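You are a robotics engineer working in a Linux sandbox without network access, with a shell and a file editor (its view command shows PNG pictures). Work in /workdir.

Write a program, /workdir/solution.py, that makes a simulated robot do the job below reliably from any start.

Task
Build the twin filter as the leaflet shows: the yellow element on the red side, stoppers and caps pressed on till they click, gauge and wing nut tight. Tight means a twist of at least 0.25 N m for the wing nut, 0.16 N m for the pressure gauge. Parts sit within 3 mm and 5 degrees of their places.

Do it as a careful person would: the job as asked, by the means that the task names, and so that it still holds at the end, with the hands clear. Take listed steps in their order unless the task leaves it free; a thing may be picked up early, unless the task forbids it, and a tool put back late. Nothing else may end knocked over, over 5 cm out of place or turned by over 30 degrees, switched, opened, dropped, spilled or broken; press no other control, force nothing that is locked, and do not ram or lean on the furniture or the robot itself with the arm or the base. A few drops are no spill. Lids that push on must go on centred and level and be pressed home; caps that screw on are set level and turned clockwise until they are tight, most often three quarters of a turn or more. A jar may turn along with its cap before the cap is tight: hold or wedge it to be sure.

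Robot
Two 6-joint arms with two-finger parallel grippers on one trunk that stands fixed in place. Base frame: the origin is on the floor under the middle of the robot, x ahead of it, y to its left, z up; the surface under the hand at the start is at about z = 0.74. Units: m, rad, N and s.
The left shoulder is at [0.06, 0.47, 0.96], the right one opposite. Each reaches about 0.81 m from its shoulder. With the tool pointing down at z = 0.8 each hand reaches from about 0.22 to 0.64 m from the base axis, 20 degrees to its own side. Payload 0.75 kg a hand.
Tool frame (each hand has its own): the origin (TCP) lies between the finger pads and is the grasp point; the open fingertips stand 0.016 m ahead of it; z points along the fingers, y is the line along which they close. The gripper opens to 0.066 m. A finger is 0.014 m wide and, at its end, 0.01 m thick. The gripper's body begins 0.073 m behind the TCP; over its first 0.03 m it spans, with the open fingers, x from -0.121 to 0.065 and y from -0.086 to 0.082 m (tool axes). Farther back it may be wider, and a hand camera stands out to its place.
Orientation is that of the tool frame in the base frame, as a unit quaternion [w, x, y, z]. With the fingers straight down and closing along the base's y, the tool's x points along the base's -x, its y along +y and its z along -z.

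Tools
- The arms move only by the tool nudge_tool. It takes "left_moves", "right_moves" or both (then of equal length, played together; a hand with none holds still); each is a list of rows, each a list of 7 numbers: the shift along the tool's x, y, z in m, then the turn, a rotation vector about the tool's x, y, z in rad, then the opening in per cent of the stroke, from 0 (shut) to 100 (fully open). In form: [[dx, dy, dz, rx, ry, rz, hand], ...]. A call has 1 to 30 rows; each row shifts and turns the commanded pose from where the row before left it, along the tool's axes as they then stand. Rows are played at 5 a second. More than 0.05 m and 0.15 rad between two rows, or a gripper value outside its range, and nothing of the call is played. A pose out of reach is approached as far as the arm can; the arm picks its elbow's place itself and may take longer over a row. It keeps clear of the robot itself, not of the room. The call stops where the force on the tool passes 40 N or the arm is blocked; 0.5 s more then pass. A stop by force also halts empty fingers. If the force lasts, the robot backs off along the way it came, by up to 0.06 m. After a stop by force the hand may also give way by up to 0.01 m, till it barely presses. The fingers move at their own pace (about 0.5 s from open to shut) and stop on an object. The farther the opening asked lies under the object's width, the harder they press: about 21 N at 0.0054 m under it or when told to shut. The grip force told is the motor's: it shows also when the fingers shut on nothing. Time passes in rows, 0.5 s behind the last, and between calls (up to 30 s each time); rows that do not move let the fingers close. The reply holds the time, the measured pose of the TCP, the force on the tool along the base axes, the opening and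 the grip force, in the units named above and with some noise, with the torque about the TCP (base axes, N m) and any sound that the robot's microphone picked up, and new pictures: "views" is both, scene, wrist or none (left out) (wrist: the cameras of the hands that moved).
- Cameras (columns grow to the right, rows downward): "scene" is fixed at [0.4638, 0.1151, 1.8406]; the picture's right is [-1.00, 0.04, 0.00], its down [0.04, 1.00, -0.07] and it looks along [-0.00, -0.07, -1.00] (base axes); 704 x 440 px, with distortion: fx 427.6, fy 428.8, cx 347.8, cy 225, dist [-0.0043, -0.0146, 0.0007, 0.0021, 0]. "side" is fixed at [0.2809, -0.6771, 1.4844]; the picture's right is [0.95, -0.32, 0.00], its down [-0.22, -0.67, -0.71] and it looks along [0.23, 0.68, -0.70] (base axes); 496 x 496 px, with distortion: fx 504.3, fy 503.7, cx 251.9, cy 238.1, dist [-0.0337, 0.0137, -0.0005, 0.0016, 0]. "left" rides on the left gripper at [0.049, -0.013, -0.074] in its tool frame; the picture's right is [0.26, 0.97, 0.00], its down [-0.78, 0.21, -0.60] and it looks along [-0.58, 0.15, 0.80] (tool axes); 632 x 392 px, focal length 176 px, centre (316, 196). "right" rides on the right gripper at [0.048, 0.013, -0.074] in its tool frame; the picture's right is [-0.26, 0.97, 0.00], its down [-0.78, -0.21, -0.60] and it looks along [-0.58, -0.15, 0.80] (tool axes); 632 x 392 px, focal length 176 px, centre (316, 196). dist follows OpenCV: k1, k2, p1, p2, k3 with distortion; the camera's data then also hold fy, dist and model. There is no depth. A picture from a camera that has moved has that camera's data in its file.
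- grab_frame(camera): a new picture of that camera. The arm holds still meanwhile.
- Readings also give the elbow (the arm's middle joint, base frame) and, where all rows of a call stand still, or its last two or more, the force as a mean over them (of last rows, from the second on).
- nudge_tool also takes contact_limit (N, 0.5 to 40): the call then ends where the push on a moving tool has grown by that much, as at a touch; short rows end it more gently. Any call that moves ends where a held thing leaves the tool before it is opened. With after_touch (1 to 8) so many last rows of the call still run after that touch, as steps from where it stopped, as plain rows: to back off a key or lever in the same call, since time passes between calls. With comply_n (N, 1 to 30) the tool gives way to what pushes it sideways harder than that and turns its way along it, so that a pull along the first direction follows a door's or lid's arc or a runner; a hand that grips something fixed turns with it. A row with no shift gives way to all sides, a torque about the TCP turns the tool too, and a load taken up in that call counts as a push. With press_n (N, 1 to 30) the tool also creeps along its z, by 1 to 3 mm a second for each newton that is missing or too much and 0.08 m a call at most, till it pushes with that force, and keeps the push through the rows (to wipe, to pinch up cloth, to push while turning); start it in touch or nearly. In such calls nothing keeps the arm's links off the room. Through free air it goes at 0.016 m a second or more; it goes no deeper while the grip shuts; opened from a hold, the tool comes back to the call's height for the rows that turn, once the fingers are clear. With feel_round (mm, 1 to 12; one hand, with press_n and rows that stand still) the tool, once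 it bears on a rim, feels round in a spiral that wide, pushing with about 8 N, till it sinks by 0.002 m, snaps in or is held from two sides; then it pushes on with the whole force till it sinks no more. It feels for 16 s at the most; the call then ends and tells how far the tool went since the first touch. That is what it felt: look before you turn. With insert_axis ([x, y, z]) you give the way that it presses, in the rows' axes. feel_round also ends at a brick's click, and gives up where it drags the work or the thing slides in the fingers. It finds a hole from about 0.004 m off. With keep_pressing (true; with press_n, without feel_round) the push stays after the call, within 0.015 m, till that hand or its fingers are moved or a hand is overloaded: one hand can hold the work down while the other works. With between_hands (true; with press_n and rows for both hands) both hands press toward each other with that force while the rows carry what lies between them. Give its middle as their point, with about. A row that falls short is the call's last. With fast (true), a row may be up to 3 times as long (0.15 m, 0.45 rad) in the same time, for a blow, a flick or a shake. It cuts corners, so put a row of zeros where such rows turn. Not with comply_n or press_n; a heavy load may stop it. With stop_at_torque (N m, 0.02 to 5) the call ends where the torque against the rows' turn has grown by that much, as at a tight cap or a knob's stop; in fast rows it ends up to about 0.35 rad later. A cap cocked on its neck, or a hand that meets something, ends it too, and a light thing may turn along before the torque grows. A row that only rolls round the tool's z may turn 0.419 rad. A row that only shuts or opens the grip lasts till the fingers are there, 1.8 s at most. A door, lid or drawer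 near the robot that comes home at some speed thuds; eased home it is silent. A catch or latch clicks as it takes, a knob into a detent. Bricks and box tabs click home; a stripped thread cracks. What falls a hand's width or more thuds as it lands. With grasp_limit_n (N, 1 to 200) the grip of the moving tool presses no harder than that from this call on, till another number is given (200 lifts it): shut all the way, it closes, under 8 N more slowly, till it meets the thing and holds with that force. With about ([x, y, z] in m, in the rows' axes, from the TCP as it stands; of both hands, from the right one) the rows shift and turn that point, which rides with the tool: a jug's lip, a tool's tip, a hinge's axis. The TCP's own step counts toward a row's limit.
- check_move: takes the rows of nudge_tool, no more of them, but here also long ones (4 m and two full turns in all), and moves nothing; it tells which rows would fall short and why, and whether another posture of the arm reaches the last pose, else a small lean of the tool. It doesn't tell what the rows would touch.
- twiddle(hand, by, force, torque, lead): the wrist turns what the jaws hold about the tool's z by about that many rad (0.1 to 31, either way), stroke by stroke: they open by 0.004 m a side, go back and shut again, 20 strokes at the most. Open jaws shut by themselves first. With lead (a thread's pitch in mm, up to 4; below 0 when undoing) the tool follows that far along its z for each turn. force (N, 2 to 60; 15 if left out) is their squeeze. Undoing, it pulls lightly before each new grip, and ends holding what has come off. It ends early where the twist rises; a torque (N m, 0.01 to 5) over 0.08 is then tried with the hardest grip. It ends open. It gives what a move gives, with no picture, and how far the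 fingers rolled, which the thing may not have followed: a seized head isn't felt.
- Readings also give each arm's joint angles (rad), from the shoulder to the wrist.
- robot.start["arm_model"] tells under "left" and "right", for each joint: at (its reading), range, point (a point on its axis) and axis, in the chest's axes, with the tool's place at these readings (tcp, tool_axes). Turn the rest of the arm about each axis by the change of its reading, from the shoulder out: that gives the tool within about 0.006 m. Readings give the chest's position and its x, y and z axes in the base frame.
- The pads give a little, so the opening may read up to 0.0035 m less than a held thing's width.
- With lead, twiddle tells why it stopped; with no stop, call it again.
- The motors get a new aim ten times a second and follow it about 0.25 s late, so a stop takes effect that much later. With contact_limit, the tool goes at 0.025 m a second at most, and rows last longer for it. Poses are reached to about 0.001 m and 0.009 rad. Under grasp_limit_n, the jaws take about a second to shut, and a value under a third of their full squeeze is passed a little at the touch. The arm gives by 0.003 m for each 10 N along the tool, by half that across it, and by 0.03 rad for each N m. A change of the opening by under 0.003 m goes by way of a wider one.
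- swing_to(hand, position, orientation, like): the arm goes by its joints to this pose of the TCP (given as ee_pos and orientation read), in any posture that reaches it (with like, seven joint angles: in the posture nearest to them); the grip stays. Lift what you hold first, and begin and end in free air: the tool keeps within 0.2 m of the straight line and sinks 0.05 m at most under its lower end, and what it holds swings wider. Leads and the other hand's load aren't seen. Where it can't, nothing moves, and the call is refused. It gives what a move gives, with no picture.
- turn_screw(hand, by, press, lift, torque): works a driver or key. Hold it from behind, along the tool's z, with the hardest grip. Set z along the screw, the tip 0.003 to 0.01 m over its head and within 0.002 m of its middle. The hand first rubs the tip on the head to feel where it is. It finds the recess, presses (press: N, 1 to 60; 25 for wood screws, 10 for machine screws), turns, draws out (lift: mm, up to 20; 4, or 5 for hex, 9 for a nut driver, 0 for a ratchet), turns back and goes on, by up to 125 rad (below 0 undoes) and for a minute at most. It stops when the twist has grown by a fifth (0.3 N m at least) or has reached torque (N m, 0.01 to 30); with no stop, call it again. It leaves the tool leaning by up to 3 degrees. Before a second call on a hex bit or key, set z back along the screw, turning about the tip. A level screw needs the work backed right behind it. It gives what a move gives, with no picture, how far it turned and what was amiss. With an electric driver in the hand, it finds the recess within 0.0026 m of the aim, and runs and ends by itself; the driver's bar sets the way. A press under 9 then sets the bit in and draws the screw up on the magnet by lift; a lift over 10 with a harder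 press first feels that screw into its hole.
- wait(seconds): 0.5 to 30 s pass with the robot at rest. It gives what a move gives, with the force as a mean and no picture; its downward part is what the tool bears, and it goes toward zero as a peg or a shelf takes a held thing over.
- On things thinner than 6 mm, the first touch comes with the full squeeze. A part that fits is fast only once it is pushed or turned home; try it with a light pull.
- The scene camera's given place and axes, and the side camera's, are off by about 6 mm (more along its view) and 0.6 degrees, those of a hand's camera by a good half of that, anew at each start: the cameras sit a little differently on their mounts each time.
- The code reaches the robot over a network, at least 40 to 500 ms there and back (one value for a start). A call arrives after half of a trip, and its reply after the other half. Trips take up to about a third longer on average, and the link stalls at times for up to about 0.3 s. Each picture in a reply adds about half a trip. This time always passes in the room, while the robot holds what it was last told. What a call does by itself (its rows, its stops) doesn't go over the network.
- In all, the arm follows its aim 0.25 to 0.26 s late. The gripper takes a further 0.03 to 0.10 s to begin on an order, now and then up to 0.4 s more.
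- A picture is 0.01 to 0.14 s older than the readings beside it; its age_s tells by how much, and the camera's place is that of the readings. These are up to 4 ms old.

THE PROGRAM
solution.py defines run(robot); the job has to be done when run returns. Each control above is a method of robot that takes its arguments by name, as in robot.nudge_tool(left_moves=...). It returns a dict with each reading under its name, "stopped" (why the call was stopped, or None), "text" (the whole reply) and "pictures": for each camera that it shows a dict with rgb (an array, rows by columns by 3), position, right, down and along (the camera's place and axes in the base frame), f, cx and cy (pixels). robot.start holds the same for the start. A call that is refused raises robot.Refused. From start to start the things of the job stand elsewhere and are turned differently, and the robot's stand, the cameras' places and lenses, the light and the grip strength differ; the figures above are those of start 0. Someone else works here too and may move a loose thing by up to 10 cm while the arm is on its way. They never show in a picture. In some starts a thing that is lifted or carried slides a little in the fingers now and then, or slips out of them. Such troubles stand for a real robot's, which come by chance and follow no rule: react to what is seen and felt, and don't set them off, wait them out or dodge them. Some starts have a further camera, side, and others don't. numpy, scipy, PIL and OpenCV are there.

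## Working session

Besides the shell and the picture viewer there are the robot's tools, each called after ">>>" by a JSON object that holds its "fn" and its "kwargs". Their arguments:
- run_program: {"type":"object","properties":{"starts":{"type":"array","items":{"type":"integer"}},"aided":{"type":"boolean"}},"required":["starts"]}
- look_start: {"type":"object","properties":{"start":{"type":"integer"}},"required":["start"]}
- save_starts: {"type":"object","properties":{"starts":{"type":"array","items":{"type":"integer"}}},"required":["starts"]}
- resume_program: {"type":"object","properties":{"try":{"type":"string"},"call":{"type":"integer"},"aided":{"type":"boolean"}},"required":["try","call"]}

Start 0 reads:
t: 0.0
left_ee_pos: [0.3714, 0.1926, 0.9996]
left_orientation: [-0.005, 0.001, 1.0, 0.004]
left_contact_force: [-0.2, 0.0, 0.9]
left_ft_torque: [0.0, -0.03, -0.01]
left_opening: 0.066
left_grasp_force: 0.1
left_joint angles: [0.728, 0.218, 0.0, 1.489, 0.0, 1.449, 0.726]
left_elbow: [0.1513, 0.3844, 1.2393]
right_ee_pos: [0.3311, -0.1261, 1.052]
right_orientation: [-0.003, 0.0, 1.0, -0.006]
right_contact_force: [-0.1, 0.2, -1.0]
right_ft_torque: [0.01, -0.04, -0.02]
right_opening: 0.0661
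right_grasp_force: 0.1
right_joint angles: [0.904, 0.283, 0.0, 1.223, -0.002, 1.648, 0.904]
right_elbow: [0.1476, -0.359, 1.2287]
chest position: [0.0004, -0.0007, 0.9605]
chest axes: [[1.0, -0.0002, 0.0], [0.0002, 1.0, 0.0], [0.0, 0.0, 1.0]]
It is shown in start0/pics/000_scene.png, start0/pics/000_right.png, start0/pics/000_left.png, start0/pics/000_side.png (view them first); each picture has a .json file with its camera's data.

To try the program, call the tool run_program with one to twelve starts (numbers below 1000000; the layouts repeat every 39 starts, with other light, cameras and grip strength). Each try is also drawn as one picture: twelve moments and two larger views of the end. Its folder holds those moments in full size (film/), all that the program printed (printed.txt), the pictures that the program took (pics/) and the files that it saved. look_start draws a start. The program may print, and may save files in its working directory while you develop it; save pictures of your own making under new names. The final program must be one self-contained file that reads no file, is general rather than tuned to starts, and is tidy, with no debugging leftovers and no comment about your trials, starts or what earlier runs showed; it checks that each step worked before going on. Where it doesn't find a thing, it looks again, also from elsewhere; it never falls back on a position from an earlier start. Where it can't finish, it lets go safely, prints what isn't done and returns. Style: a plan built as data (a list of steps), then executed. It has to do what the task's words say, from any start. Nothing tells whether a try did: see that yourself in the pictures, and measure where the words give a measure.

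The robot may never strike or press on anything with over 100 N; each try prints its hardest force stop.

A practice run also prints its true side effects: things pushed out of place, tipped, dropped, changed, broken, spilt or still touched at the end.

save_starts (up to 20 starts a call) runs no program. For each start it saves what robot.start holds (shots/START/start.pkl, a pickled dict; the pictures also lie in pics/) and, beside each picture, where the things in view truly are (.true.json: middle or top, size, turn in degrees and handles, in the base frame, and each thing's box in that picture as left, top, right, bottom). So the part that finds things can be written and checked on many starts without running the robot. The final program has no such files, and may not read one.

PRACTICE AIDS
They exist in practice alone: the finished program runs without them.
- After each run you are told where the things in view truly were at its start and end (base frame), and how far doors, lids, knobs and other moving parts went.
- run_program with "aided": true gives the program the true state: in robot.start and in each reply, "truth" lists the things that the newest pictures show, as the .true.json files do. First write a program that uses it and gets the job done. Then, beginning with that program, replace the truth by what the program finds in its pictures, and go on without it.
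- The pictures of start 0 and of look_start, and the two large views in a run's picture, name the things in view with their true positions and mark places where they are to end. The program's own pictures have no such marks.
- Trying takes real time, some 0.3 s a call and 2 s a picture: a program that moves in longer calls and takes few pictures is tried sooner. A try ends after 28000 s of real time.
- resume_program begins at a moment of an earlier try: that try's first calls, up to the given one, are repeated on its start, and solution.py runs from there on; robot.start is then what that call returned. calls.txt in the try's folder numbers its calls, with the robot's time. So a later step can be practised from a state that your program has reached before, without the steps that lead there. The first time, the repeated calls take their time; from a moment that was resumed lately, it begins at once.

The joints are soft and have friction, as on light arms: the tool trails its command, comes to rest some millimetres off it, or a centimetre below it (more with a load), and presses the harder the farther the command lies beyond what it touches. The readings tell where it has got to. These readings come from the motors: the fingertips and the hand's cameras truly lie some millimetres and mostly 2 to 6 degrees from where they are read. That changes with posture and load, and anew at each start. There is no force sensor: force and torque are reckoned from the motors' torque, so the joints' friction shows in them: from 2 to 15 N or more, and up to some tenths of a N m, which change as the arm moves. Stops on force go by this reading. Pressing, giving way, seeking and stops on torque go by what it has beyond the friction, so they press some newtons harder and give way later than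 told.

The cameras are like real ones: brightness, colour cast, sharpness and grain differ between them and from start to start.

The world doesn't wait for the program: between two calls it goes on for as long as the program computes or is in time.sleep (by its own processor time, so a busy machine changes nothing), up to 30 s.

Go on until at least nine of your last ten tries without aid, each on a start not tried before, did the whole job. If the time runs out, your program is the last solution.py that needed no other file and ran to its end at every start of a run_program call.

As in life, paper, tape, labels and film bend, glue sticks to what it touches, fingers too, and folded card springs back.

```bash
cd /workdir; ls -laR . | head -60; nproc; free -g; python3 -c "import cv2, scipy, numpy; print(cv2.__version__, scipy.__version__, numpy.__version__)"; python3 --version
```

```text
.:
total 16
drwxr-xr-x  4 agent agent 4096 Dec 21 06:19 .
drwxr-xr-x 22 root  root  4096 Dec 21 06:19 ..
drwxr-xr-x  2 agent agent 4096 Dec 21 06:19 pics
drwxr-xr-x  3 agent agent 4096 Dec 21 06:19 start0

./pics:
total 8
drwxr-xr-x 2 agent agent 4096 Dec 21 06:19 .
drwxr-xr-x 4 agent agent 4096 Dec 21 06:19 ..

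./start0:
total 12
drwxr-xr-x 3 agent agent 4096 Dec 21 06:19 .
drwxr-xr-x 4 agent agent 4096 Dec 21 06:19 ..
drwxr-xr-x 2 agent agent 4096 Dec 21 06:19 pics

./start0/pics:
total 1456
drwxr-xr-x 2 agent agent   4096 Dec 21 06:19 .
drwxr-xr-x 3 agent agent   4096 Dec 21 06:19 ..
-rw-r--r-- 1 agent agent    196 Jan  1  1970 000_left.json
-rw-r--r-- 1 agent agent 362938 Jan  1  1970 000_left.png
-rw-r--r-- 1 agent agent    197 Jan  1  1970 000_right.json
-rw-r--r-- 1 agent agent 314449 Jan  1  1970 000_right.png
-rw-r--r-- 1 agent agent    277 Jan  1  1970 000_scene.json
-rw-r--r-- 1 agent agent 413036 Jan  1  1970 000_scene.png
-rw-r--r-- 1 agent agent    278 Jan  1  1970 000_side.json
-rw-r--r-- 1 agent agent 370153 Jan  1  1970 000_side.png
2
               total        used        free      shared  buff/cache   available
Mem:               3           0           3           0           0           3
Swap:              0           0           0
4.12.0 1.16.1 2.3.5
Python 3.13.15
```

View /workdir/start0/pics/000_scene.png

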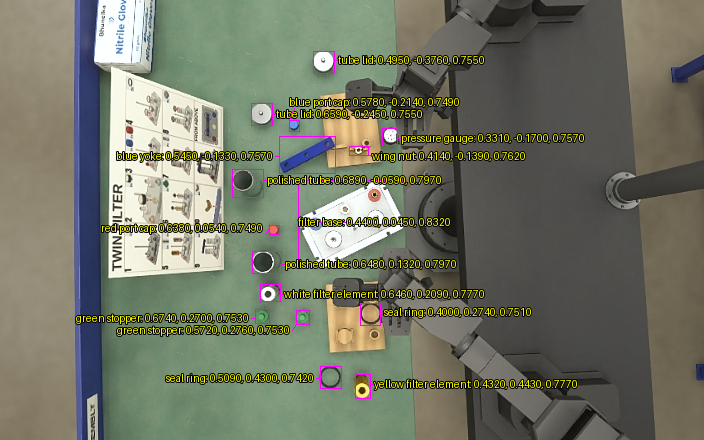

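View /workdir/start0/pics/000_right.png

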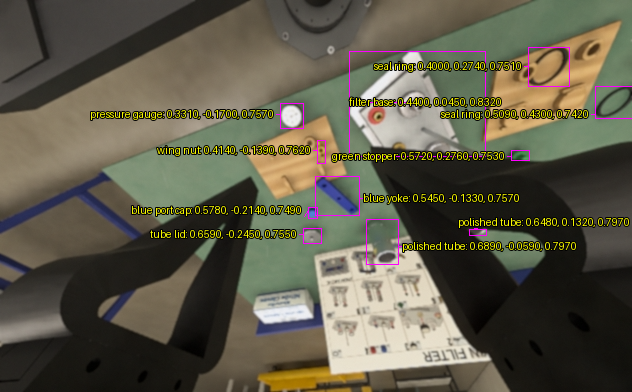

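View /workdir/start0/pics/000_left.png

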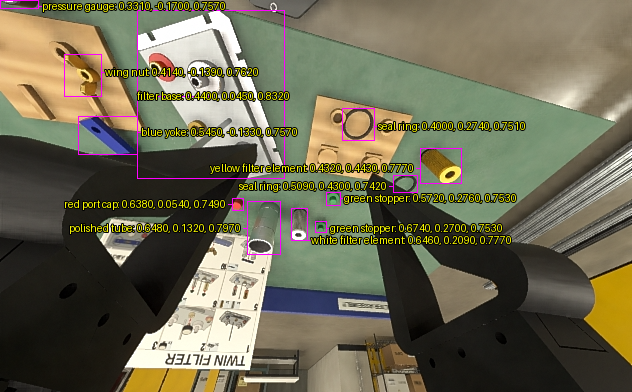

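View /workdir/start0/pics/000_side.png

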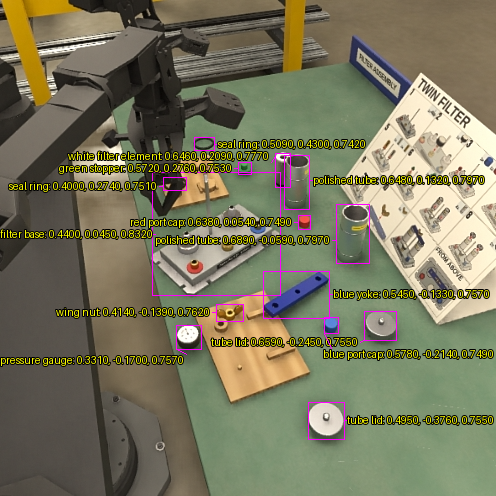

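>>> {"fn": "save_starts", "kwargs": {"starts": [0,1,2,3,4,5,6,7,8,9,10,11,12,13,14,15,16,17,18,19]}}

```text
shots/0: start.pkl, pics/000_scene.true.json, pics/000_right.true.json, pics/000_left.true.json, pics/000_side.true.json
shots/1: start.pkl, pics/000_scene.true.json, pics/000_right.true.json, pics/000_left.true.json, pics/000_side.true.json
shots/2: start.pkl, pics/000_scene.true.json, pics/000_right.true.json, pics/000_left.true.json, pics/000_side.true.json
shots/3: start.pkl, pics/000_scene.true.json, pics/000_right.true.json, pics/000_left.true.json, pics/000_side.true.json
shots/4: start.pkl, pics/000_scene.true.json, pics/000_right.true.json, pics/000_left.true.json, pics/000_side.true.json
shots/5: start.pkl, pics/000_scene.true.json, pics/000_right.true.json, pics/000_left.true.json, pics/000_side.true.json
shots/6: start.pkl, pics/000_scene.true.json, pics/000_right.true.json, pics/000_left.true.json, pics/000_side.true.json
shots/7: start.pkl, pics/000_scene.true.json, pics/000_right.true.json, pics/000_left.true.json, pics/000_side.true.json
shots/8: start.pkl, pics/000_scene.true.json, pics/000_right.true.json, pics/000_left.true.json, pics/000_side.true.json
shots/9: start.pkl, pics/000_scene.true.json, pics/000_right.true.json, pics/000_left.true.json, pics/000_side.true.json
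shots/10: start.pkl, pics/000_scene.true.json, pics/000_right.true.json, pics/000_left.true.json, pics/000_side.true.json
shots/11: start.pkl, pics/000_scene.true.json, pics/000_right.true.json, pics/000_left.true.json, pics/000_side.true.json
shots/12: start.pkl, pics/000_scene.true.json, pics/000_right.true.json, pics/000_left.true.json, pics/000_side.true.json
shots/13: start.pkl, pics/000_scene.true.json, pics/000_right.true.json, pics/000_left.true.json, pics/000_side.true.json
shots/14: start.pkl, pics/000_scene.true.json, pics/000_right.true.json, pics/000_left.true.json, pics/000_side.true.json
shots/15: start.pkl, pics/000_scene.true.json, pics/000_right.true.json, pics/000_left.true.json, pics/000_side.true.json
shots/16: start.pkl, pics/000_scene.true.json, pics/000_right.true.json, pics/000_left.true.json, pics/000_side.true.json
shots/17: start.pkl, pics/000_scene.true.json, pics/000_right.true.json, pics/000_left.true.json, pics/000_side.true.json
shots/18: start.pkl, pics/000_scene.true.json, pics/000_right.true.json, pics/000_left.true.json, pics/000_side.true.json
shots/19: start.pkl, pics/000_scene.true.json, pics/000_right.true.json, pics/000_left.true.json, pics/000_side.true.json
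```

```bash
cd /workdir; cat start0/pics/*.json; ls -R shots | head -40
```

```text
{"position": [0.3245, 0.1787, 1.0743], "right": [-0.2555, 0.9668, 0.0102], "down": [0.7821, 0.2005, 0.59], "along": [0.5684, 0.1587, -0.8073], "f": 176.5, "cx": 316.0, "cy": 196.0, "age_s": 0.033}{"position": [0.2828, -0.113, 1.125], "right": [0.2568, 0.9664, -0.0117], "down": [0.779, -0.1998, 0.5944], "along": [0.572, -0.1617, -0.8041], "f": 176.5, "cx": 316.0, "cy": 196.0, "age_s": 0.047}{"position": [0.4638, 0.1151, 1.8406], "right": [-0.9991, 0.0436, 0.0], "down": [0.0435, 0.9969, -0.0656], "along": [-0.0029, -0.0655, -0.9978], "f": 427.6, "cx": 347.8, "cy": 225.0, "fy": 428.8, "dist": [-0.0043, -0.0146, 0.0007, 0.0021, 0], "model": "radial", "age_s": 0.051}{"position": [0.2809, -0.6771, 1.4844], "right": [0.9487, -0.3161, 0.0], "down": [-0.2217, -0.6654, -0.7128], "along": [0.2253, 0.6763, -0.7014], "f": 504.3, "cx": 251.9, "cy": 238.1, "fy": 503.7, "dist": [-0.0337, 0.0137, -0.0005, 0.0016, 0], "model": "radial", "age_s": 0.027}shots:
0
1
10
11
12
13
14
15
16
17
18
19
2
3
4
5
6
7
8
9

shots/0:
pics
start.pkl

shots/0/pics:
000_left.json
000_left.png
000_left.true.json
000_right.json
000_right.png
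000_right.true.json
000_scene.json
000_scene.png
000_scene.true.json
000_side.json
000_side.png
000_side.true.json
```

>>> {"fn": "save_starts", "kwargs": {"starts": [20,21,22,23,24,25,26,27,28,29,30,31,32,33,34,35,36,37,38,39]}}

```text
shots/20: start.pkl, pics/000_scene.true.json, pics/000_right.true.json, pics/000_left.true.json, pics/000_side.true.json
shots/21: start.pkl, pics/000_scene.true.json, pics/000_right.true.json, pics/000_left.true.json, pics/000_side.true.json
shots/22: start.pkl, pics/000_scene.true.json, pics/000_right.true.json, pics/000_left.true.json, pics/000_side.true.json
shots/23: start.pkl, pics/000_scene.true.json, pics/000_right.true.json, pics/000_left.true.json, pics/000_side.true.json
shots/24: start.pkl, pics/000_scene.true.json, pics/000_right.true.json, pics/000_left.true.json, pics/000_side.true.json
shots/25: start.pkl, pics/000_scene.true.json, pics/000_right.true.json, pics/000_left.true.json, pics/000_side.true.json
shots/26: start.pkl, pics/000_scene.true.json, pics/000_right.true.json, pics/000_left.true.json, pics/000_side.true.json
shots/27: start.pkl, pics/000_scene.true.json, pics/000_right.true.json, pics/000_left.true.json, pics/000_side.true.json
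shots/28: start.pkl, pics/000_scene.true.json, pics/000_right.true.json, pics/000_left.true.json, pics/000_side.true.json
shots/29: start.pkl, pics/000_scene.true.json, pics/000_right.true.json, pics/000_left.true.json, pics/000_side.true.json
shots/30: start.pkl, pics/000_scene.true.json, pics/000_right.true.json, pics/000_left.true.json, pics/000_side.true.json
shots/31: start.pkl, pics/000_scene.true.json, pics/000_right.true.json, pics/000_left.true.json, pics/000_side.true.json
shots/32: start.pkl, pics/000_scene.true.json, pics/000_right.true.json, pics/000_left.true.json, pics/000_side.true.json
shots/33: start.pkl, pics/000_scene.true.json, pics/000_right.true.json, pics/000_left.true.json, pics/000_side.true.json
shots/34: start.pkl, pics/000_scene.true.json, pics/000_right.true.json, pics/000_left.true.json, pics/000_side.true.json
shots/35: start.pkl, pics/000_scene.true.json, pics/000_right.true.json, pics/000_left.true.json, pics/000_side.true.json
shots/36: start.pkl, pics/000_scene.true.json, pics/000_right.true.json, pics/000_left.true.json, pics/000_side.true.json
shots/37: start.pkl, pics/000_scene.true.json, pics/000_right.true.json, pics/000_left.true.json, pics/000_side.true.json
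shots/38: start.pkl, pics/000_scene.true.json, pics/000_right.true.json, pics/000_left.true.json, pics/000_side.true.json
shots/39: start.pkl, pics/000_scene.true.json, pics/000_right.true.json, pics/000_left.true.json, pics/000_side.true.json
```

```bash
cd /workdir; cat shots/0/pics/000_scene.true.json; python3 -c "
import pickle
d=pickle.load(open('shots/0/start.pkl','rb'))
for k,v in d.items():
    if k=='pictures':
        for c,p in v.items(): print(c,{a:(b if a!='rgb' else b.shape) for a,b in p.items()})
    else: print(k,repr(v))
"
```

```text
{"time_s": 0.0, "things": [{"name": "filter base", "centre": [0.44, 0.045, 0.832], "size": [0.244, 0.14, 0.184], "yaw": 24.0, "tilt": 0, "foot_top_z": [0.74, 0.924], "box": [298, 180, 405, 267]}, {"name": "seal ring", "centre": [0.4, 0.274, 0.751], "size": [0.054, 0.054, 0.005], "yaw": 178.0, "tilt": 0, "foot_top_z": [0.749, 0.754], "box": [360, 303, 380, 325]}, {"name": "yellow filter element", "centre": [0.432, 0.443, 0.777], "size": [0.034, 0.034, 0.075], "yaw": -164.0, "tilt": 0, "foot_top_z": [0.74, 0.815], "box": [355, 374, 370, 398]}, {"name": "polished tube", "centre": [0.648, 0.132, 0.797], "size": [0.05, 0.05, 0.115], "yaw": 59.0, "tilt": 0, "foot_top_z": [0.74, 0.855], "box": [252, 251, 281, 273]}, {"name": "tube lid", "centre": [0.659, -0.245, 0.755], "size": [0.054, 0.054, 0.03], "yaw": 40.0, "tilt": 0, "foot_top_z": [0.74, 0.77], "box": [251, 103, 272, 125]}, {"name": "seal ring", "centre": [0.509, 0.43, 0.742], "size": [0.054, 0.054, 0.005], "yaw": 31.0, "tilt": 0, "foot_top_z": [0.74, 0.745], "box": [320, 366, 341, 388]}, {"name": "white filter element", "centre": [0.646, 0.209, 0.777], "size": [0.034, 0.034, 0.075], "yaw": 20.0, "tilt": 0, "foot_top_z": [0.74, 0.815], "box": [260, 284, 280, 301]}, {"name":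 "polished tube", "centre": [0.689, -0.059, 0.797], "size": [0.05, 0.05, 0.115], "yaw": 3.0, "tilt": 0, "foot_top_z": [0.74, 0.855], "box": [232, 169, 263, 197]}, {"name": "tube lid", "centre": [0.495, -0.376, 0.755], "size": [0.054, 0.054, 0.03], "yaw": -132.0, "tilt": 0, "foot_top_z": [0.74, 0.77], "box": [313, 51, 334, 73]}, {"name": "blue yoke", "centre": [0.545, -0.133, 0.757], "size": [0.15, 0.026, 0.012], "yaw": -156.0, "tilt": 8, "foot_top_z": [0.74, 0.774], "box": [279, 136, 335, 173]}, {"name": "green stopper", "centre": [0.674, 0.27, 0.753], "size": [0.032, 0.032, 0.027], "yaw": -19.0, "tilt": 0, "foot_top_z": [0.74, 0.767], "box": [255, 309, 269, 323]}, {"name": "red port cap", "centre": [0.638, 0.054, 0.749], "size": [0.024, 0.024, 0.018], "yaw": -73.0, "tilt": 0, "foot_top_z": [0.74, 0.758], "box": [269, 225, 279, 234]}, {"name": "green stopper", "centre": [0.572, 0.276, 0.753], "size": [0.032, 0.032, 0.027], "yaw": -131.0, "tilt": 0, "foot_top_z": [0.74, 0.767], "box": [296, 310, 309, 324]}, {"name": "blue port cap", "centre": [0.578, -0.214, 0.749], "size": [0.024, 0.024, 0.018], "yaw": -107.0, "tilt": 0, "foot_top_z": [0.74, 0.758], "box": [289, 120, 299, 131]}, {"name": "wing nut", "centre": [0.414, -0.139, 0.762], "size": [0.048, 0.018, 0.027], "yaw": -2.0, "tilt": 0, "foot_top_z": [0.749, 0.776], "box": [349, 146, 368, 155]}, {"name": "pressure gauge", "centre": [0.331, -0.17, 0.757], "size": [0.04, 0.04, 0.035], "yaw": -129.0, "tilt": 0, "foot_top_z": [0.74, 0.775], "box": [382, 128, 397, 145]}]}stopped None
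text 't: 0.0\nleft_ee_pos: [0.3714, 0.1926, 0.9996]\nleft_orientation: [-0.005, 0.001, 1.0, 0.004]\nleft_contact_force: [-0.2, 0.0, 0.9]\nleft_ft_torque: [0.0, -0.03, -0.01]\nleft_opening: 0.066\nleft_grasp_force: 0.1\nleft_joint angles: [0.728, 0.218, 0.0, 1.489, 0.0, 1.449, 0.726]\nleft_elbow: [0.1513, 0.3844, 1.2393]\nright_ee_pos: [0.3311, -0.1261, 1.052]\nright_orientation: [-0.003, 0.0, 1.0, -0.006]\nright_contact_force: [-0.1, 0.2, -1.0]\nright_ft_torque: [0.01, -0.04, -0.02]\nright_opening: 0.0661\nright_grasp_force: 0.1\nright_joint angles: [0.904, 0.283, 0.0, 1.223, -0.002, 1.648, 0.904]\nright_elbow: [0.1476, -0.359, 1.2287]\nchest position: [0.0004, -0.0007, 0.9605]\nchest axes: [[1.0, -0.0002, 0.0], [0.0002, 1.0, 0.0], [0.0, 0.0, 1.0]]'
t 0.0
left_ee_pos [0.3714, 0.1926, 0.9996]
left_orientation [-0.005, 0.001, 1.0, 0.004]
left_contact_force [-0.2, 0.0, 0.9]
left_ft_torque [0.0, -0.03, -0.01]
left_opening 0.066
left_grasp_force 0.1
left_joint angles [0.728, 0.218, 0.0, 1.489, 0.0, 1.449, 0.726]
left_elbow [0.1513, 0.3844, 1.2393]
right_ee_pos [0.3311, -0.1261, 1.052]
right_orientation [-0.003, 0.0, 1.0, -0.006]
right_contact_force [-0.1, 0.2, -1.0]
right_ft_torque [0.01, -0.04, -0.02]
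right_opening 0.0661
right_grasp_force 0.1
right_joint angles [0.904, 0.283, 0.0, 1.223, -0.002, 1.648, 0.904]
right_elbow [0.1476, -0.359, 1.2287]
chest position [0.0004, -0.0007, 0.9605]
chest axes [[1.0, -0.0002, 0.0], [0.0002, 1.0, 0.0], [0.0, 0.0, 1.0]]
scene {'position': array([0.4638, 0.1151, 1.8406]), 'right': array([-0.9991,  0.0436,  0.    ]), 'down': array([ 0.0435,  0.9969, -0.0656]), 'along': array([-0.0029, -0.0655, -0.9978]), 'f': 427.6, 'cx': 347.8, 'cy': 225.0, 'fy': 428.8, 'dist': array([-0.0043, -0.0146,  0.0007,  0.0021,  0.    ]), 'model': 'radial', 'age_s': 0.051, 'rgb': (440, 704, 3)}
right {'position': array([ 0.2828, -0.113 ,  1.125 ]), 'right': array([ 0.2568,  0.9664, -0.0117]), 'down': array([ 0.779 , -0.1998,  0.5944]), 'along': array([ 0.572 , -0.1617, -0.8041]), 'f': 176.5, 'cx': 316.0, 'cy': 196.0, 'age_s': 0.047, 'rgb': (392, 632, 3)}
left {'position': array([0.3245, 0.1787, 1.0743]), 'right': array([-0.2555,  0.9668,  0.0102]), 'down': array([0.7821, 0.2005, 0.59  ]), 'along': array([ 0.5684,  0.1587, -0.8073]), 'f': 176.5, 'cx': 316.0, 'cy': 196.0, 'age_s': 0.033, 'rgb': (392, 632, 3)}
side {'position': array([ 0.2809, -0.6771,  1.4844]), 'right': array([ 0.9487, -0.3161,  0.    ]), 'down': array([-0.2217, -0.6654, -0.7128]), 'along': array([ 0.2253,  0.6763, -0.7014]), 'f': 504.3, 'cx': 251.9, 'cy': 238.1, 'fy': 503.7, 'dist': array([-0.0337,  0.0137, -0.0005,  0.0016,  0.    ]), 'model': 'radial', 'age_s': 0.027, 'rgb': (496, 496, 3)}
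```

```bash
cd /workdir; mkdir -p tmp; cat > tmp/up.py <<'E'
import sys,cv2
def up(src,dst,box=None,s=3):
    im=cv2.imread(src)
    if box: im=im[box[1]:box[3],box[0]:box[2]]
    cv2.imwrite(dst,cv2.resize(im,None,fx=s,fy=s,interpolation=cv2.INTER_CUBIC))
if __name__=='__main__':
    a=sys.argv
    up(a[1],a[2],tuple(map(int,a[4:8])) if len(a)>4 else None,float(a[3]))
E
python3 tmp/up.py shots/0/pics/000_scene.png tmp/a.png 3.5 90 30 430 420
python3 tmp/up.py shots/0/pics/000_side.png tmp/b.png 3.5 130 60 496 450
```

```text
(no output)
```

View /workdir/tmp/a.png

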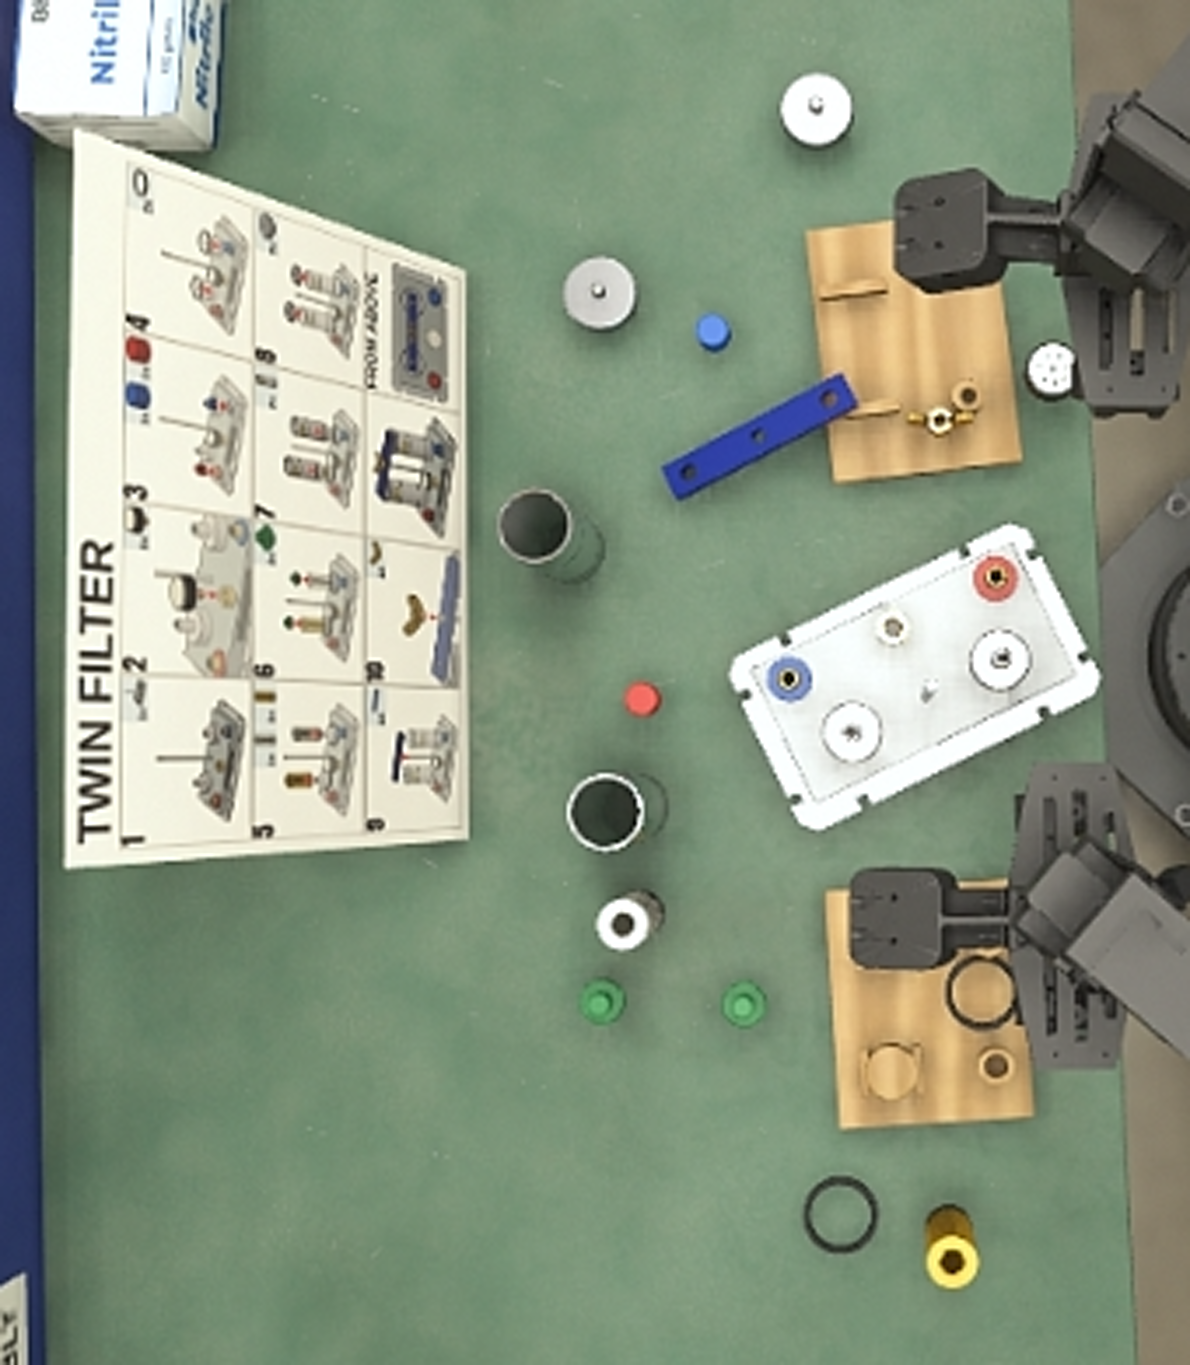

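View /workdir/tmp/b.png

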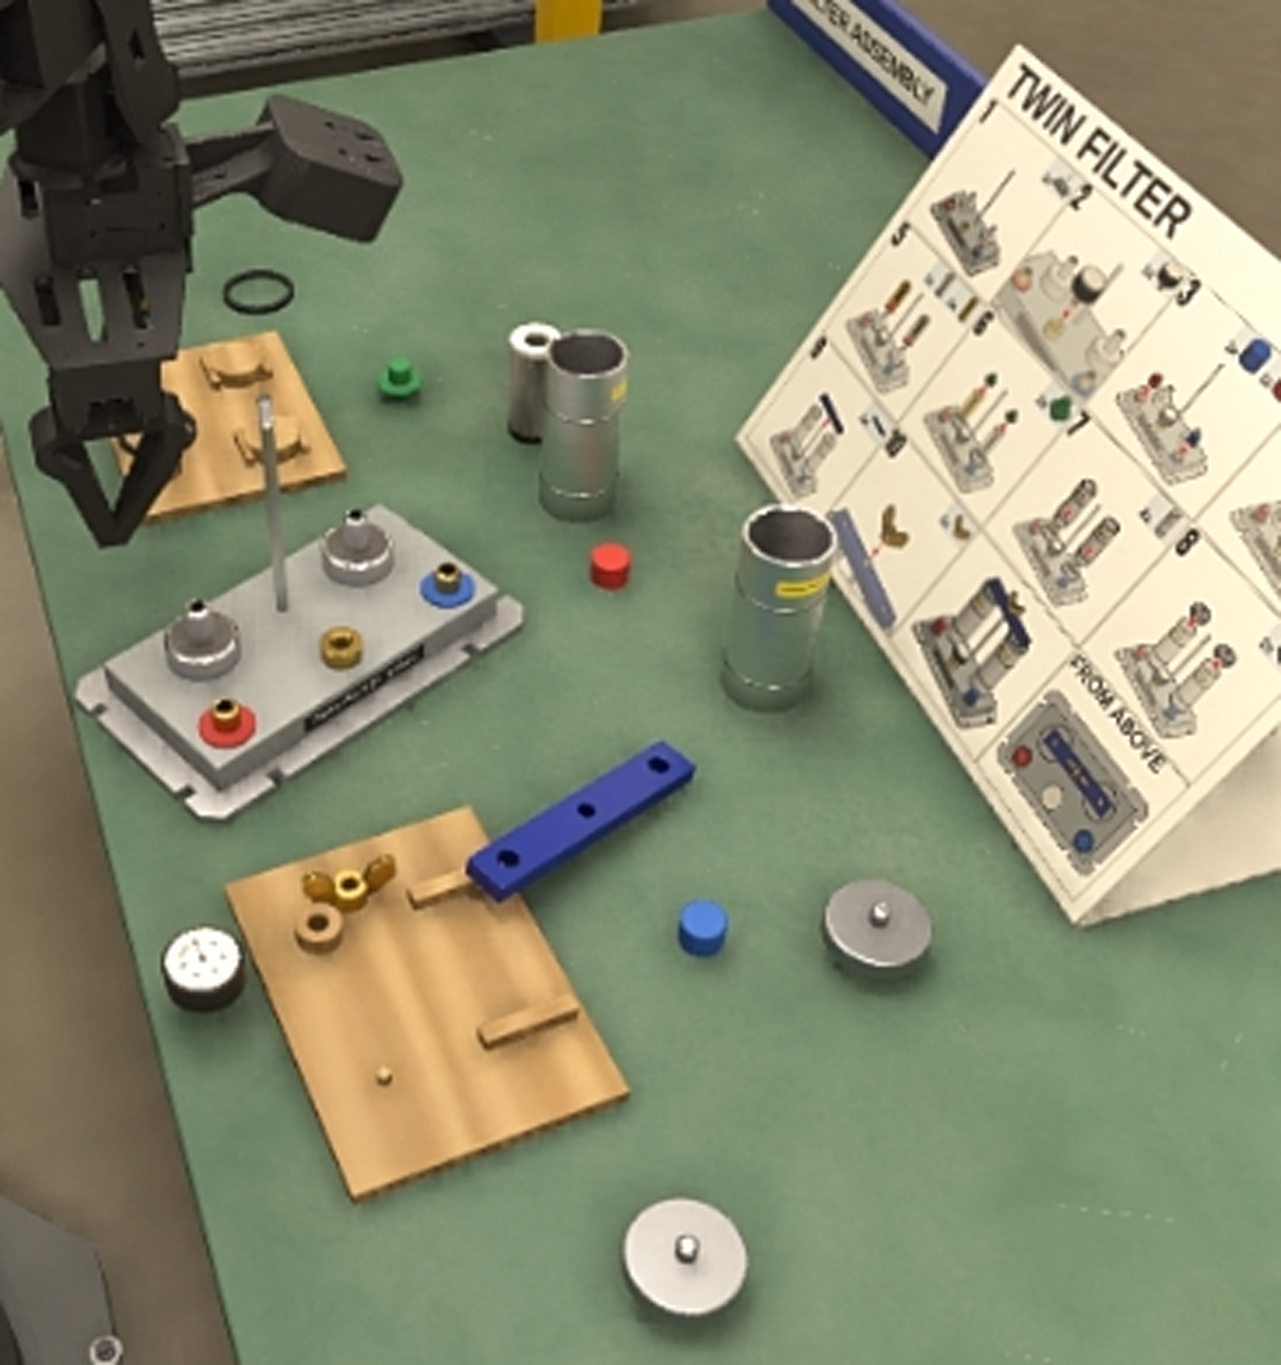

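```bash
cd /workdir; cat > tmp/mont.py <<'E'
import cv2,numpy as np
for k in range(4):
    ims=[cv2.imread(f'shots/{i}/pics/000_scene.png') for i in range(k*10,k*10+9)]
    for i,im in enumerate(ims): cv2.putText(im,str(k*10+i),(10,30),0,1,(0,255,255),2)
    ims=[im[:,30:600] for im in ims]
    print([im.shape for im in ims])
    cv2.imwrite(f'tmp/m{k}.png',np.vstack([np.hstack(ims[r*3:r*3+3]) for r in range(3)]))
E
python3 tmp/mont.py
python3 - <<'E'
import json,pickle
import numpy as np
from collections import defaultdict
D=defaultdict(list)
for i in range(40):
    T={}
    d=pickle.load(open(f'shots/{i}/start.pkl','rb'))
    th=json.load(open(f'shots/{i}/pics/000_scene.true.json'))['things']
    b=[t for t in th if t['name']=='filter base'][0]
    print(i,len(th),b['centre'],b['yaw'],b['size'],b['foot_top_z'],[k for k in d if k in('side','arm_model')],d['scene']['position'],d['scene']['f'],d['left']['f'],d['left_ee_pos'],d['right_ee_pos'],d['chest position'])
E
```

```text
[(440, 570, 3), (440, 570, 3), (440, 570, 3), (440, 570, 3), (440, 570, 3), (440, 570, 3), (440, 570, 3), (440, 570, 3), (440, 570, 3)]
[(440, 570, 3), (440, 570, 3), (440, 570, 3), (440, 570, 3), (440, 570, 3), (440, 570, 3), (440, 570, 3), (440, 570, 3), (440, 570, 3)]
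[(440, 570, 3), (440, 570, 3), (440, 570, 3), (440, 570, 3), (440, 570, 3), (440, 570, 3), (440, 570, 3), (440, 570, 3), (440, 570, 3)]
[(440, 570, 3), (440, 570, 3), (440, 570, 3), (440, 570, 3), (440, 570, 3), (440, 570, 3), (440, 570, 3), (440, 570, 3), (440, 570, 3)]Traceback (most recent call last):
  File "<stdin>", line 10, in <module>
KeyError: 'scene'
```

View /workdir/tmp/m0.png

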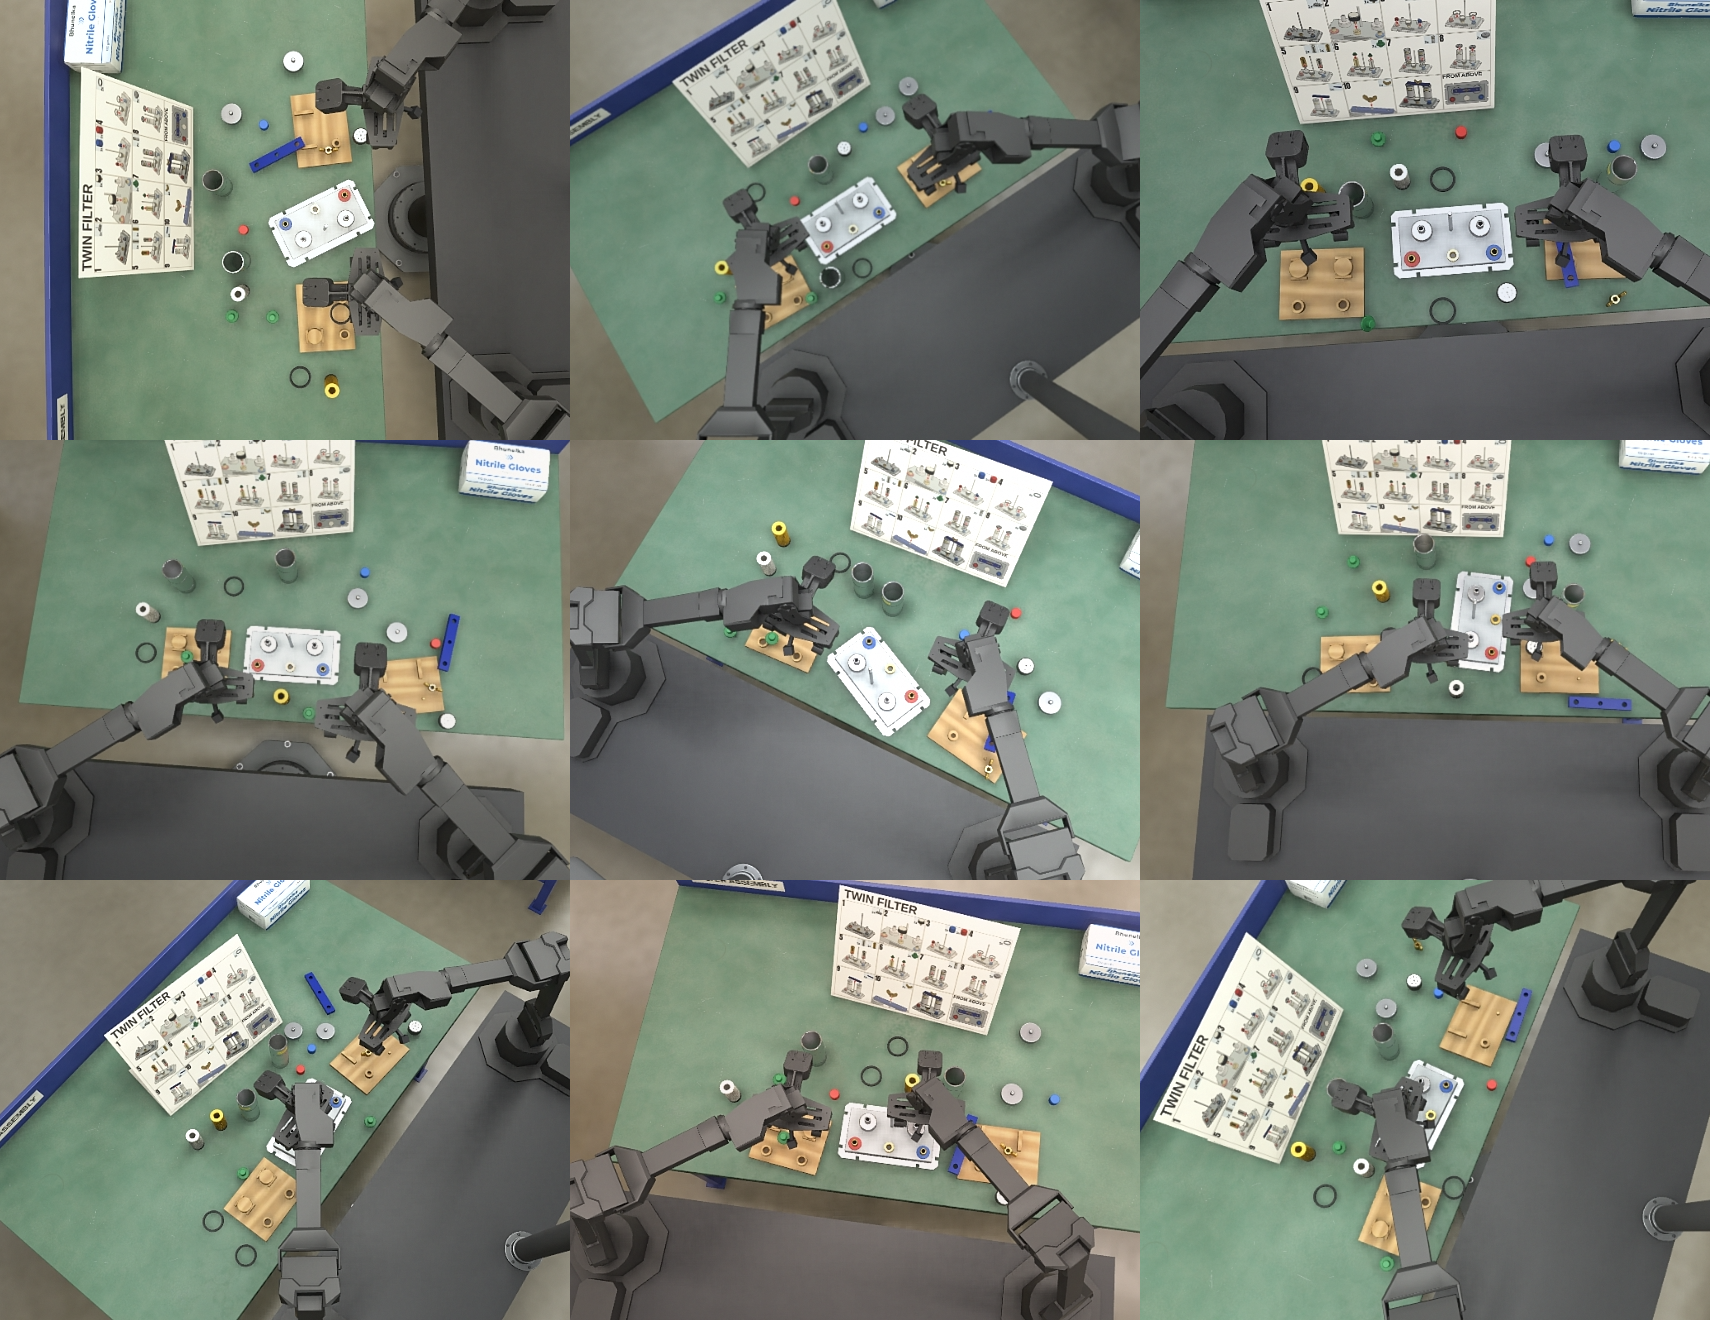

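```bash
cd /workdir; python3 - <<'E'
import json,pickle
import numpy as np
from collections import defaultdict
d=pickle.load(open(f'shots/0/start.pkl','rb'))
print(d.keys())
D=defaultdict(list)
for i in range(40):
    d=pickle.load(open(f'shots/{i}/start.pkl','rb'))
    P=d['pictures']
    th=json.load(open(f'shots/{i}/pics/000_scene.true.json'))['things']
    b=[t for t in th if t['name']=='filter base'][0]
    print(i,len(th),b['centre'],b['yaw'],b['foot_top_z'],'side' in P,P['scene']['position'],P['scene']['f'],P['left']['f'],P['left']['rgb'].shape,d['left_ee_pos'],d['right_ee_pos'])
E
```

```text
dict_keys(['stopped', 'text', 't', 'left_ee_pos', 'left_orientation', 'left_contact_force', 'left_ft_torque', 'left_opening', 'left_grasp_force', 'left_joint angles', 'left_elbow', 'right_ee_pos', 'right_orientation', 'right_contact_force', 'right_ft_torque', 'right_opening', 'right_grasp_force', 'right_joint angles', 'right_elbow', 'chest position', 'chest axes', 'pictures'])
0 16 [0.44, 0.045, 0.832] 24.0 [0.74, 0.924] True [0.4638 0.1151 1.8406] 427.6 176.5 (392, 632, 3) [0.3714, 0.1926, 0.9996] [0.3311, -0.1261, 1.052]
1 16 [0.37, 0.15, 0.832] -90.0 [0.74, 0.924] True [0.1557 0.1557 1.8522] 414.0 176.5 (392, 632, 3) [0.3319, 0.3014, 1.0246] [0.2856, -0.0536, 1.0883]
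2 16 [0.369, 0.02, 0.832] -89.0 [0.74, 0.924] True [0.2001 0.0186 1.8084] 529.5 176.5 (392, 632, 3) [0.3512, 0.227, 1.0398] [0.3229, -0.1447, 1.0164]
3 16 [0.47, -0.05, 0.832] -90.0 [0.74, 0.924] True [ 0.2887 -0.129   1.8261] 424.6 176.5 (392, 632, 3) [0.3478, 0.0654, 0.9914] [0.2986, -0.1915, 1.087]
4 16 [0.325, -0.054, 0.832] 63.0 [0.74, 0.924] True [ 0.0888 -0.1868  2.1432] 596.2 176.5 (392, 632, 3) [0.2806, 0.0737, 1.0696] [0.3505, -0.2271, 1.0453]
5 16 [0.43, -0.016, 0.832] -6.0 [0.74, 0.924] True [0.0654 0.0265 2.1854] 596.2 176.5 (392, 632, 3) [0.2735, 0.0966, 1.0761] [0.3305, -0.1282, 1.0298]
6 16 [0.403, 0.019, 0.832] -83.0 [0.74, 0.924] True [0.0948 0.4097 2.1602] 548.9 176.5 (392, 632, 3) [0.3337, 0.1217, 1.0514] [0.3202, -0.1534, 1.0687]
7 16 [0.401, -0.085, 0.832] -90.0 [0.74, 0.924] True [ 0.0653 -0.1263  2.1734] 596.2 176.5 (392, 632, 3) [0.338, 0.1057, 1.0149] [0.3868, -0.1561, 0.961]
8 16 [0.375, -0.032, 0.832] -93.0 [0.74, 0.924] True [0.181  0.1824 1.8205] 460.4 176.5 (392, 632, 3) [0.3503, 0.0588, 0.9609] [0.3419, -0.2424, 1.0521]
9 16 [0.383, -0.133, 0.832] -90.0 [0.74, 0.924] True [ 0.1902 -0.191   2.1892] 596.2 176.5 (392, 632, 3) [0.3518, 0.0338, 0.9596] [0.3533, -0.2245, 1.0701]
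10 16 [0.375, 0.026, 0.832] -90.0 [0.74, 0.924] True [ 0.4292 -0.0968  1.8242] 435.5 176.5 (392, 632, 3) [0.352, 0.2273, 1.0474] [0.3386, -0.106, 1.0021]
11 16 [0.375, -0.011, 0.832] -86.0 [0.74, 0.924] True [ 0.3345 -0.1793  1.8199] 396.5 176.5 (392, 632, 3) [0.3754, 0.1819, 0.9861] [0.3288, -0.135, 1.0459]
12 16 [0.416, 0.094, 0.832] -88.0 [0.74, 0.924] True [ 0.0473 -0.1558  2.1242] 596.2 176.5 (392, 632, 3) [0.3913, 0.3226, 1.0681] [0.2768, -0.0855, 1.058]
13 16 [0.363, -0.03, 0.832] -93.0 [0.74, 0.924] True [0.065  0.0125 2.1335] 596.2 176.5 (392, 632, 3) [0.3363, 0.1091, 0.9914] [0.4349, -0.3256, 0.9846]
14 16 [0.338, -0.021, 0.832] -84.0 [0.74, 0.924] True [0.2528 0.009  1.8101] 479.9 176.5 (392, 632, 3) [0.2716, 0.1049, 1.0749] [0.3573, -0.2188, 1.062]
15 16 [0.385, -0.037, 0.832] -89.0 [0.74, 0.924] True [0.6917 0.0532 1.8153] 531.3 176.5 (392, 632, 3) [0.4001, 0.1231, 0.9602] [0.3191, -0.1548, 1.0419]
16 16 [0.364, -0.034, 0.832] -101.0 [0.74, 0.924] True [ 0.2563 -0.051   1.8168] 485.2 176.5 (392, 632, 3) [0.3181, 0.158, 1.0601] [0.3293, -0.1308, 1.0485]
17 16 [0.37, 0.05, 0.832] -90.0 [0.74, 0.924] True [ 0.2266 -0.0329  1.8317] 494.8 176.5 (392, 632, 3) [0.4228, 0.2155, 0.9837] [0.3364, -0.1108, 0.9936]
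18 16 [0.372, -0.011, 0.832] -37.0 [0.74, 0.924] True [ 0.283  -0.3557  1.8028] 377.9 176.5 (392, 632, 3) [0.3728, 0.1898, 0.9879] [0.3801, -0.1748, 1.0057]
19 16 [0.442, 0.02, 0.832] -94.0 [0.74, 0.924] True [ 0.1099 -0.3564  1.8679] 596.2 176.5 (392, 632, 3) [0.4466, 0.3604, 1.0207] [0.3634, -0.6636, 0.9474]
20 16 [0.354, 0.143, 0.832] 93.0 [0.74, 0.924] True [0.2302 0.3125 1.7947] 411.0 176.5 (392, 632, 3) [0.3602, 0.2685, 1.0908] [0.3381, -0.1007, 1.0205]
21 16 [0.42, -0.05, 0.832] -90.0 [0.74, 0.924] True [-0.0509 -0.2023  2.1782] 596.2 176.5 (392, 632, 3) [0.3525, 0.0055, 0.9591] [0.3671, -0.372, 1.0385]
22 16 [0.43, 0.002, 0.832] -91.0 [0.74, 0.924] True [ 0.2995 -0.0981  1.8574] 522.3 176.5 (392, 632, 3) [0.3451, 0.2372, 1.09] [0.3449, -0.0738, 1.0066]
23 16 [0.37, 0.036, 0.832] -89.0 [0.74, 0.924] True [ 0.3095 -0.0398  2.1728] 596.2 176.5 (392, 632, 3) [0.375, 0.1863, 1.0188] [0.3727, -0.1874, 1.0139]
24 16 [0.338, -0.153, 0.832] 59.0 [0.74, 0.924] True [ 0.5424 -0.3131  2.1974] 480.5 176.5 (392, 632, 3) [0.2882, 0.0375, 1.0559] [0.4015, -0.3353, 0.9878]
25 16 [0.37, 0.05, 0.832] -90.0 [0.74, 0.924] True [0.1724 0.1768 1.7822] 384.1 176.5 (392, 632, 3) [0.3155, 0.1616, 1.031] [0.3278, -0.1347, 1.0603]
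26 16 [0.331, 0.036, 0.832] -102.0 [0.74, 0.924] True [ 0.5746 -0.1895  1.8119] 418.9 176.5 (392, 632, 3) [0.4033, 0.2397, 1.0178] [0.282, -0.0681, 1.04]
27 16 [0.386, 0.033, 0.832] -89.0 [0.74, 0.924] True [ 0.2068 -0.0612  1.7774] 550.2 176.5 (392, 632, 3) [0.3573, 0.2737, 1.0609] [0.3364, -0.1113, 1.0277]
28 16 [0.44, -0.048, 0.832] -89.0 [0.74, 0.924] True [0.3115 0.2514 1.8062] 474.3 176.5 (392, 632, 3) [0.3828, 0.1687, 0.9891] [0.3148, -0.1625, 1.0583]
29 16 [0.398, 0.015, 0.832] -89.0 [0.74, 0.924] True [ 0.2357 -0.3099  1.7955] 475.0 176.5 (392, 632, 3) [0.3391, 0.0995, 1.0184] [0.3778, -0.1815, 1.0092]
30 16 [0.413, -0.107, 0.832] -90.0 [0.74, 0.924] True [ 0.6563 -0.2373  1.824 ] 477.9 176.5 (392, 632, 3) [0.3397, 0.0989, 1.0058] [0.4174, -0.2335, 1.0014]
31 16 [0.39, -0.164, 0.832] 81.0 [0.74, 0.924] True [ 0.527  -0.1823  1.8542] 565.9 176.5 (392, 632, 3) [0.3538, -0.0031, 0.959] [0.39, -0.335, 1.0575]
32 16 [0.367, -0.069, 0.832] -91.0 [0.74, 0.924] True [0.186  0.0851 1.8399] 523.9 176.5 (392, 632, 3) [0.3431, 0.0897, 0.9886] [0.3586, -0.2147, 1.0679]
33 16 [0.359, 0.043, 0.832] 96.0 [0.74, 0.924] True [ 0.2899 -0.0846  1.8761] 585.4 176.5 (392, 632, 3) [0.3431, 0.2407, 1.0842] [0.2793, -0.0779, 1.0342]
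34 16 [0.37, -0.05, 0.832] -90.0 [0.74, 0.924] True [ 0.5129 -0.2734  1.8558] 469.4 176.5 (392, 632, 3) [0.289, 0.0213, 1.0387] [0.3635, -0.3053, 0.9952]
35 16 [0.433, -0.007, 0.832] -92.0 [0.74, 0.924] True [ 0.3095 -0.1226  1.784 ] 526.4 176.5 (392, 632, 3) [0.3371, 0.1098, 1.0426] [0.3134, -0.1655, 1.0865]
36 16 [0.441, 0.032, 0.832] -90.0 [0.74, 0.924] True [0.1438 0.0058 2.1546] 596.2 176.5 (392, 632, 3) [0.3181, 0.1562, 1.0465] [0.3459, -0.0738, 1.0056]
37 16 [0.408, -0.166, 0.832] -91.0 [0.74, 0.924] True [ 0.2819 -0.2644  1.8519] 510.2 176.5 (392, 632, 3) [0.3502, 0.0484, 0.96] [0.3768, -0.3089, 1.0718]
38 16 [0.396, 0.061, 0.832] -94.0 [0.74, 0.924] True [0.0686 0.3603 2.1093] 596.2 176.5 (392, 632, 3) [0.4341, 0.2608, 0.9997] [0.3374, -0.1061, 1.0485]
39 16 [0.44, 0.045, 0.832] 24.0 [0.74, 0.924] True [0.2127 0.2511 1.7772] 499.3 176.5 (392, 632, 3) [0.3096, 0.1747, 1.0901] [0.3442, -0.0821, 1.0318]
```

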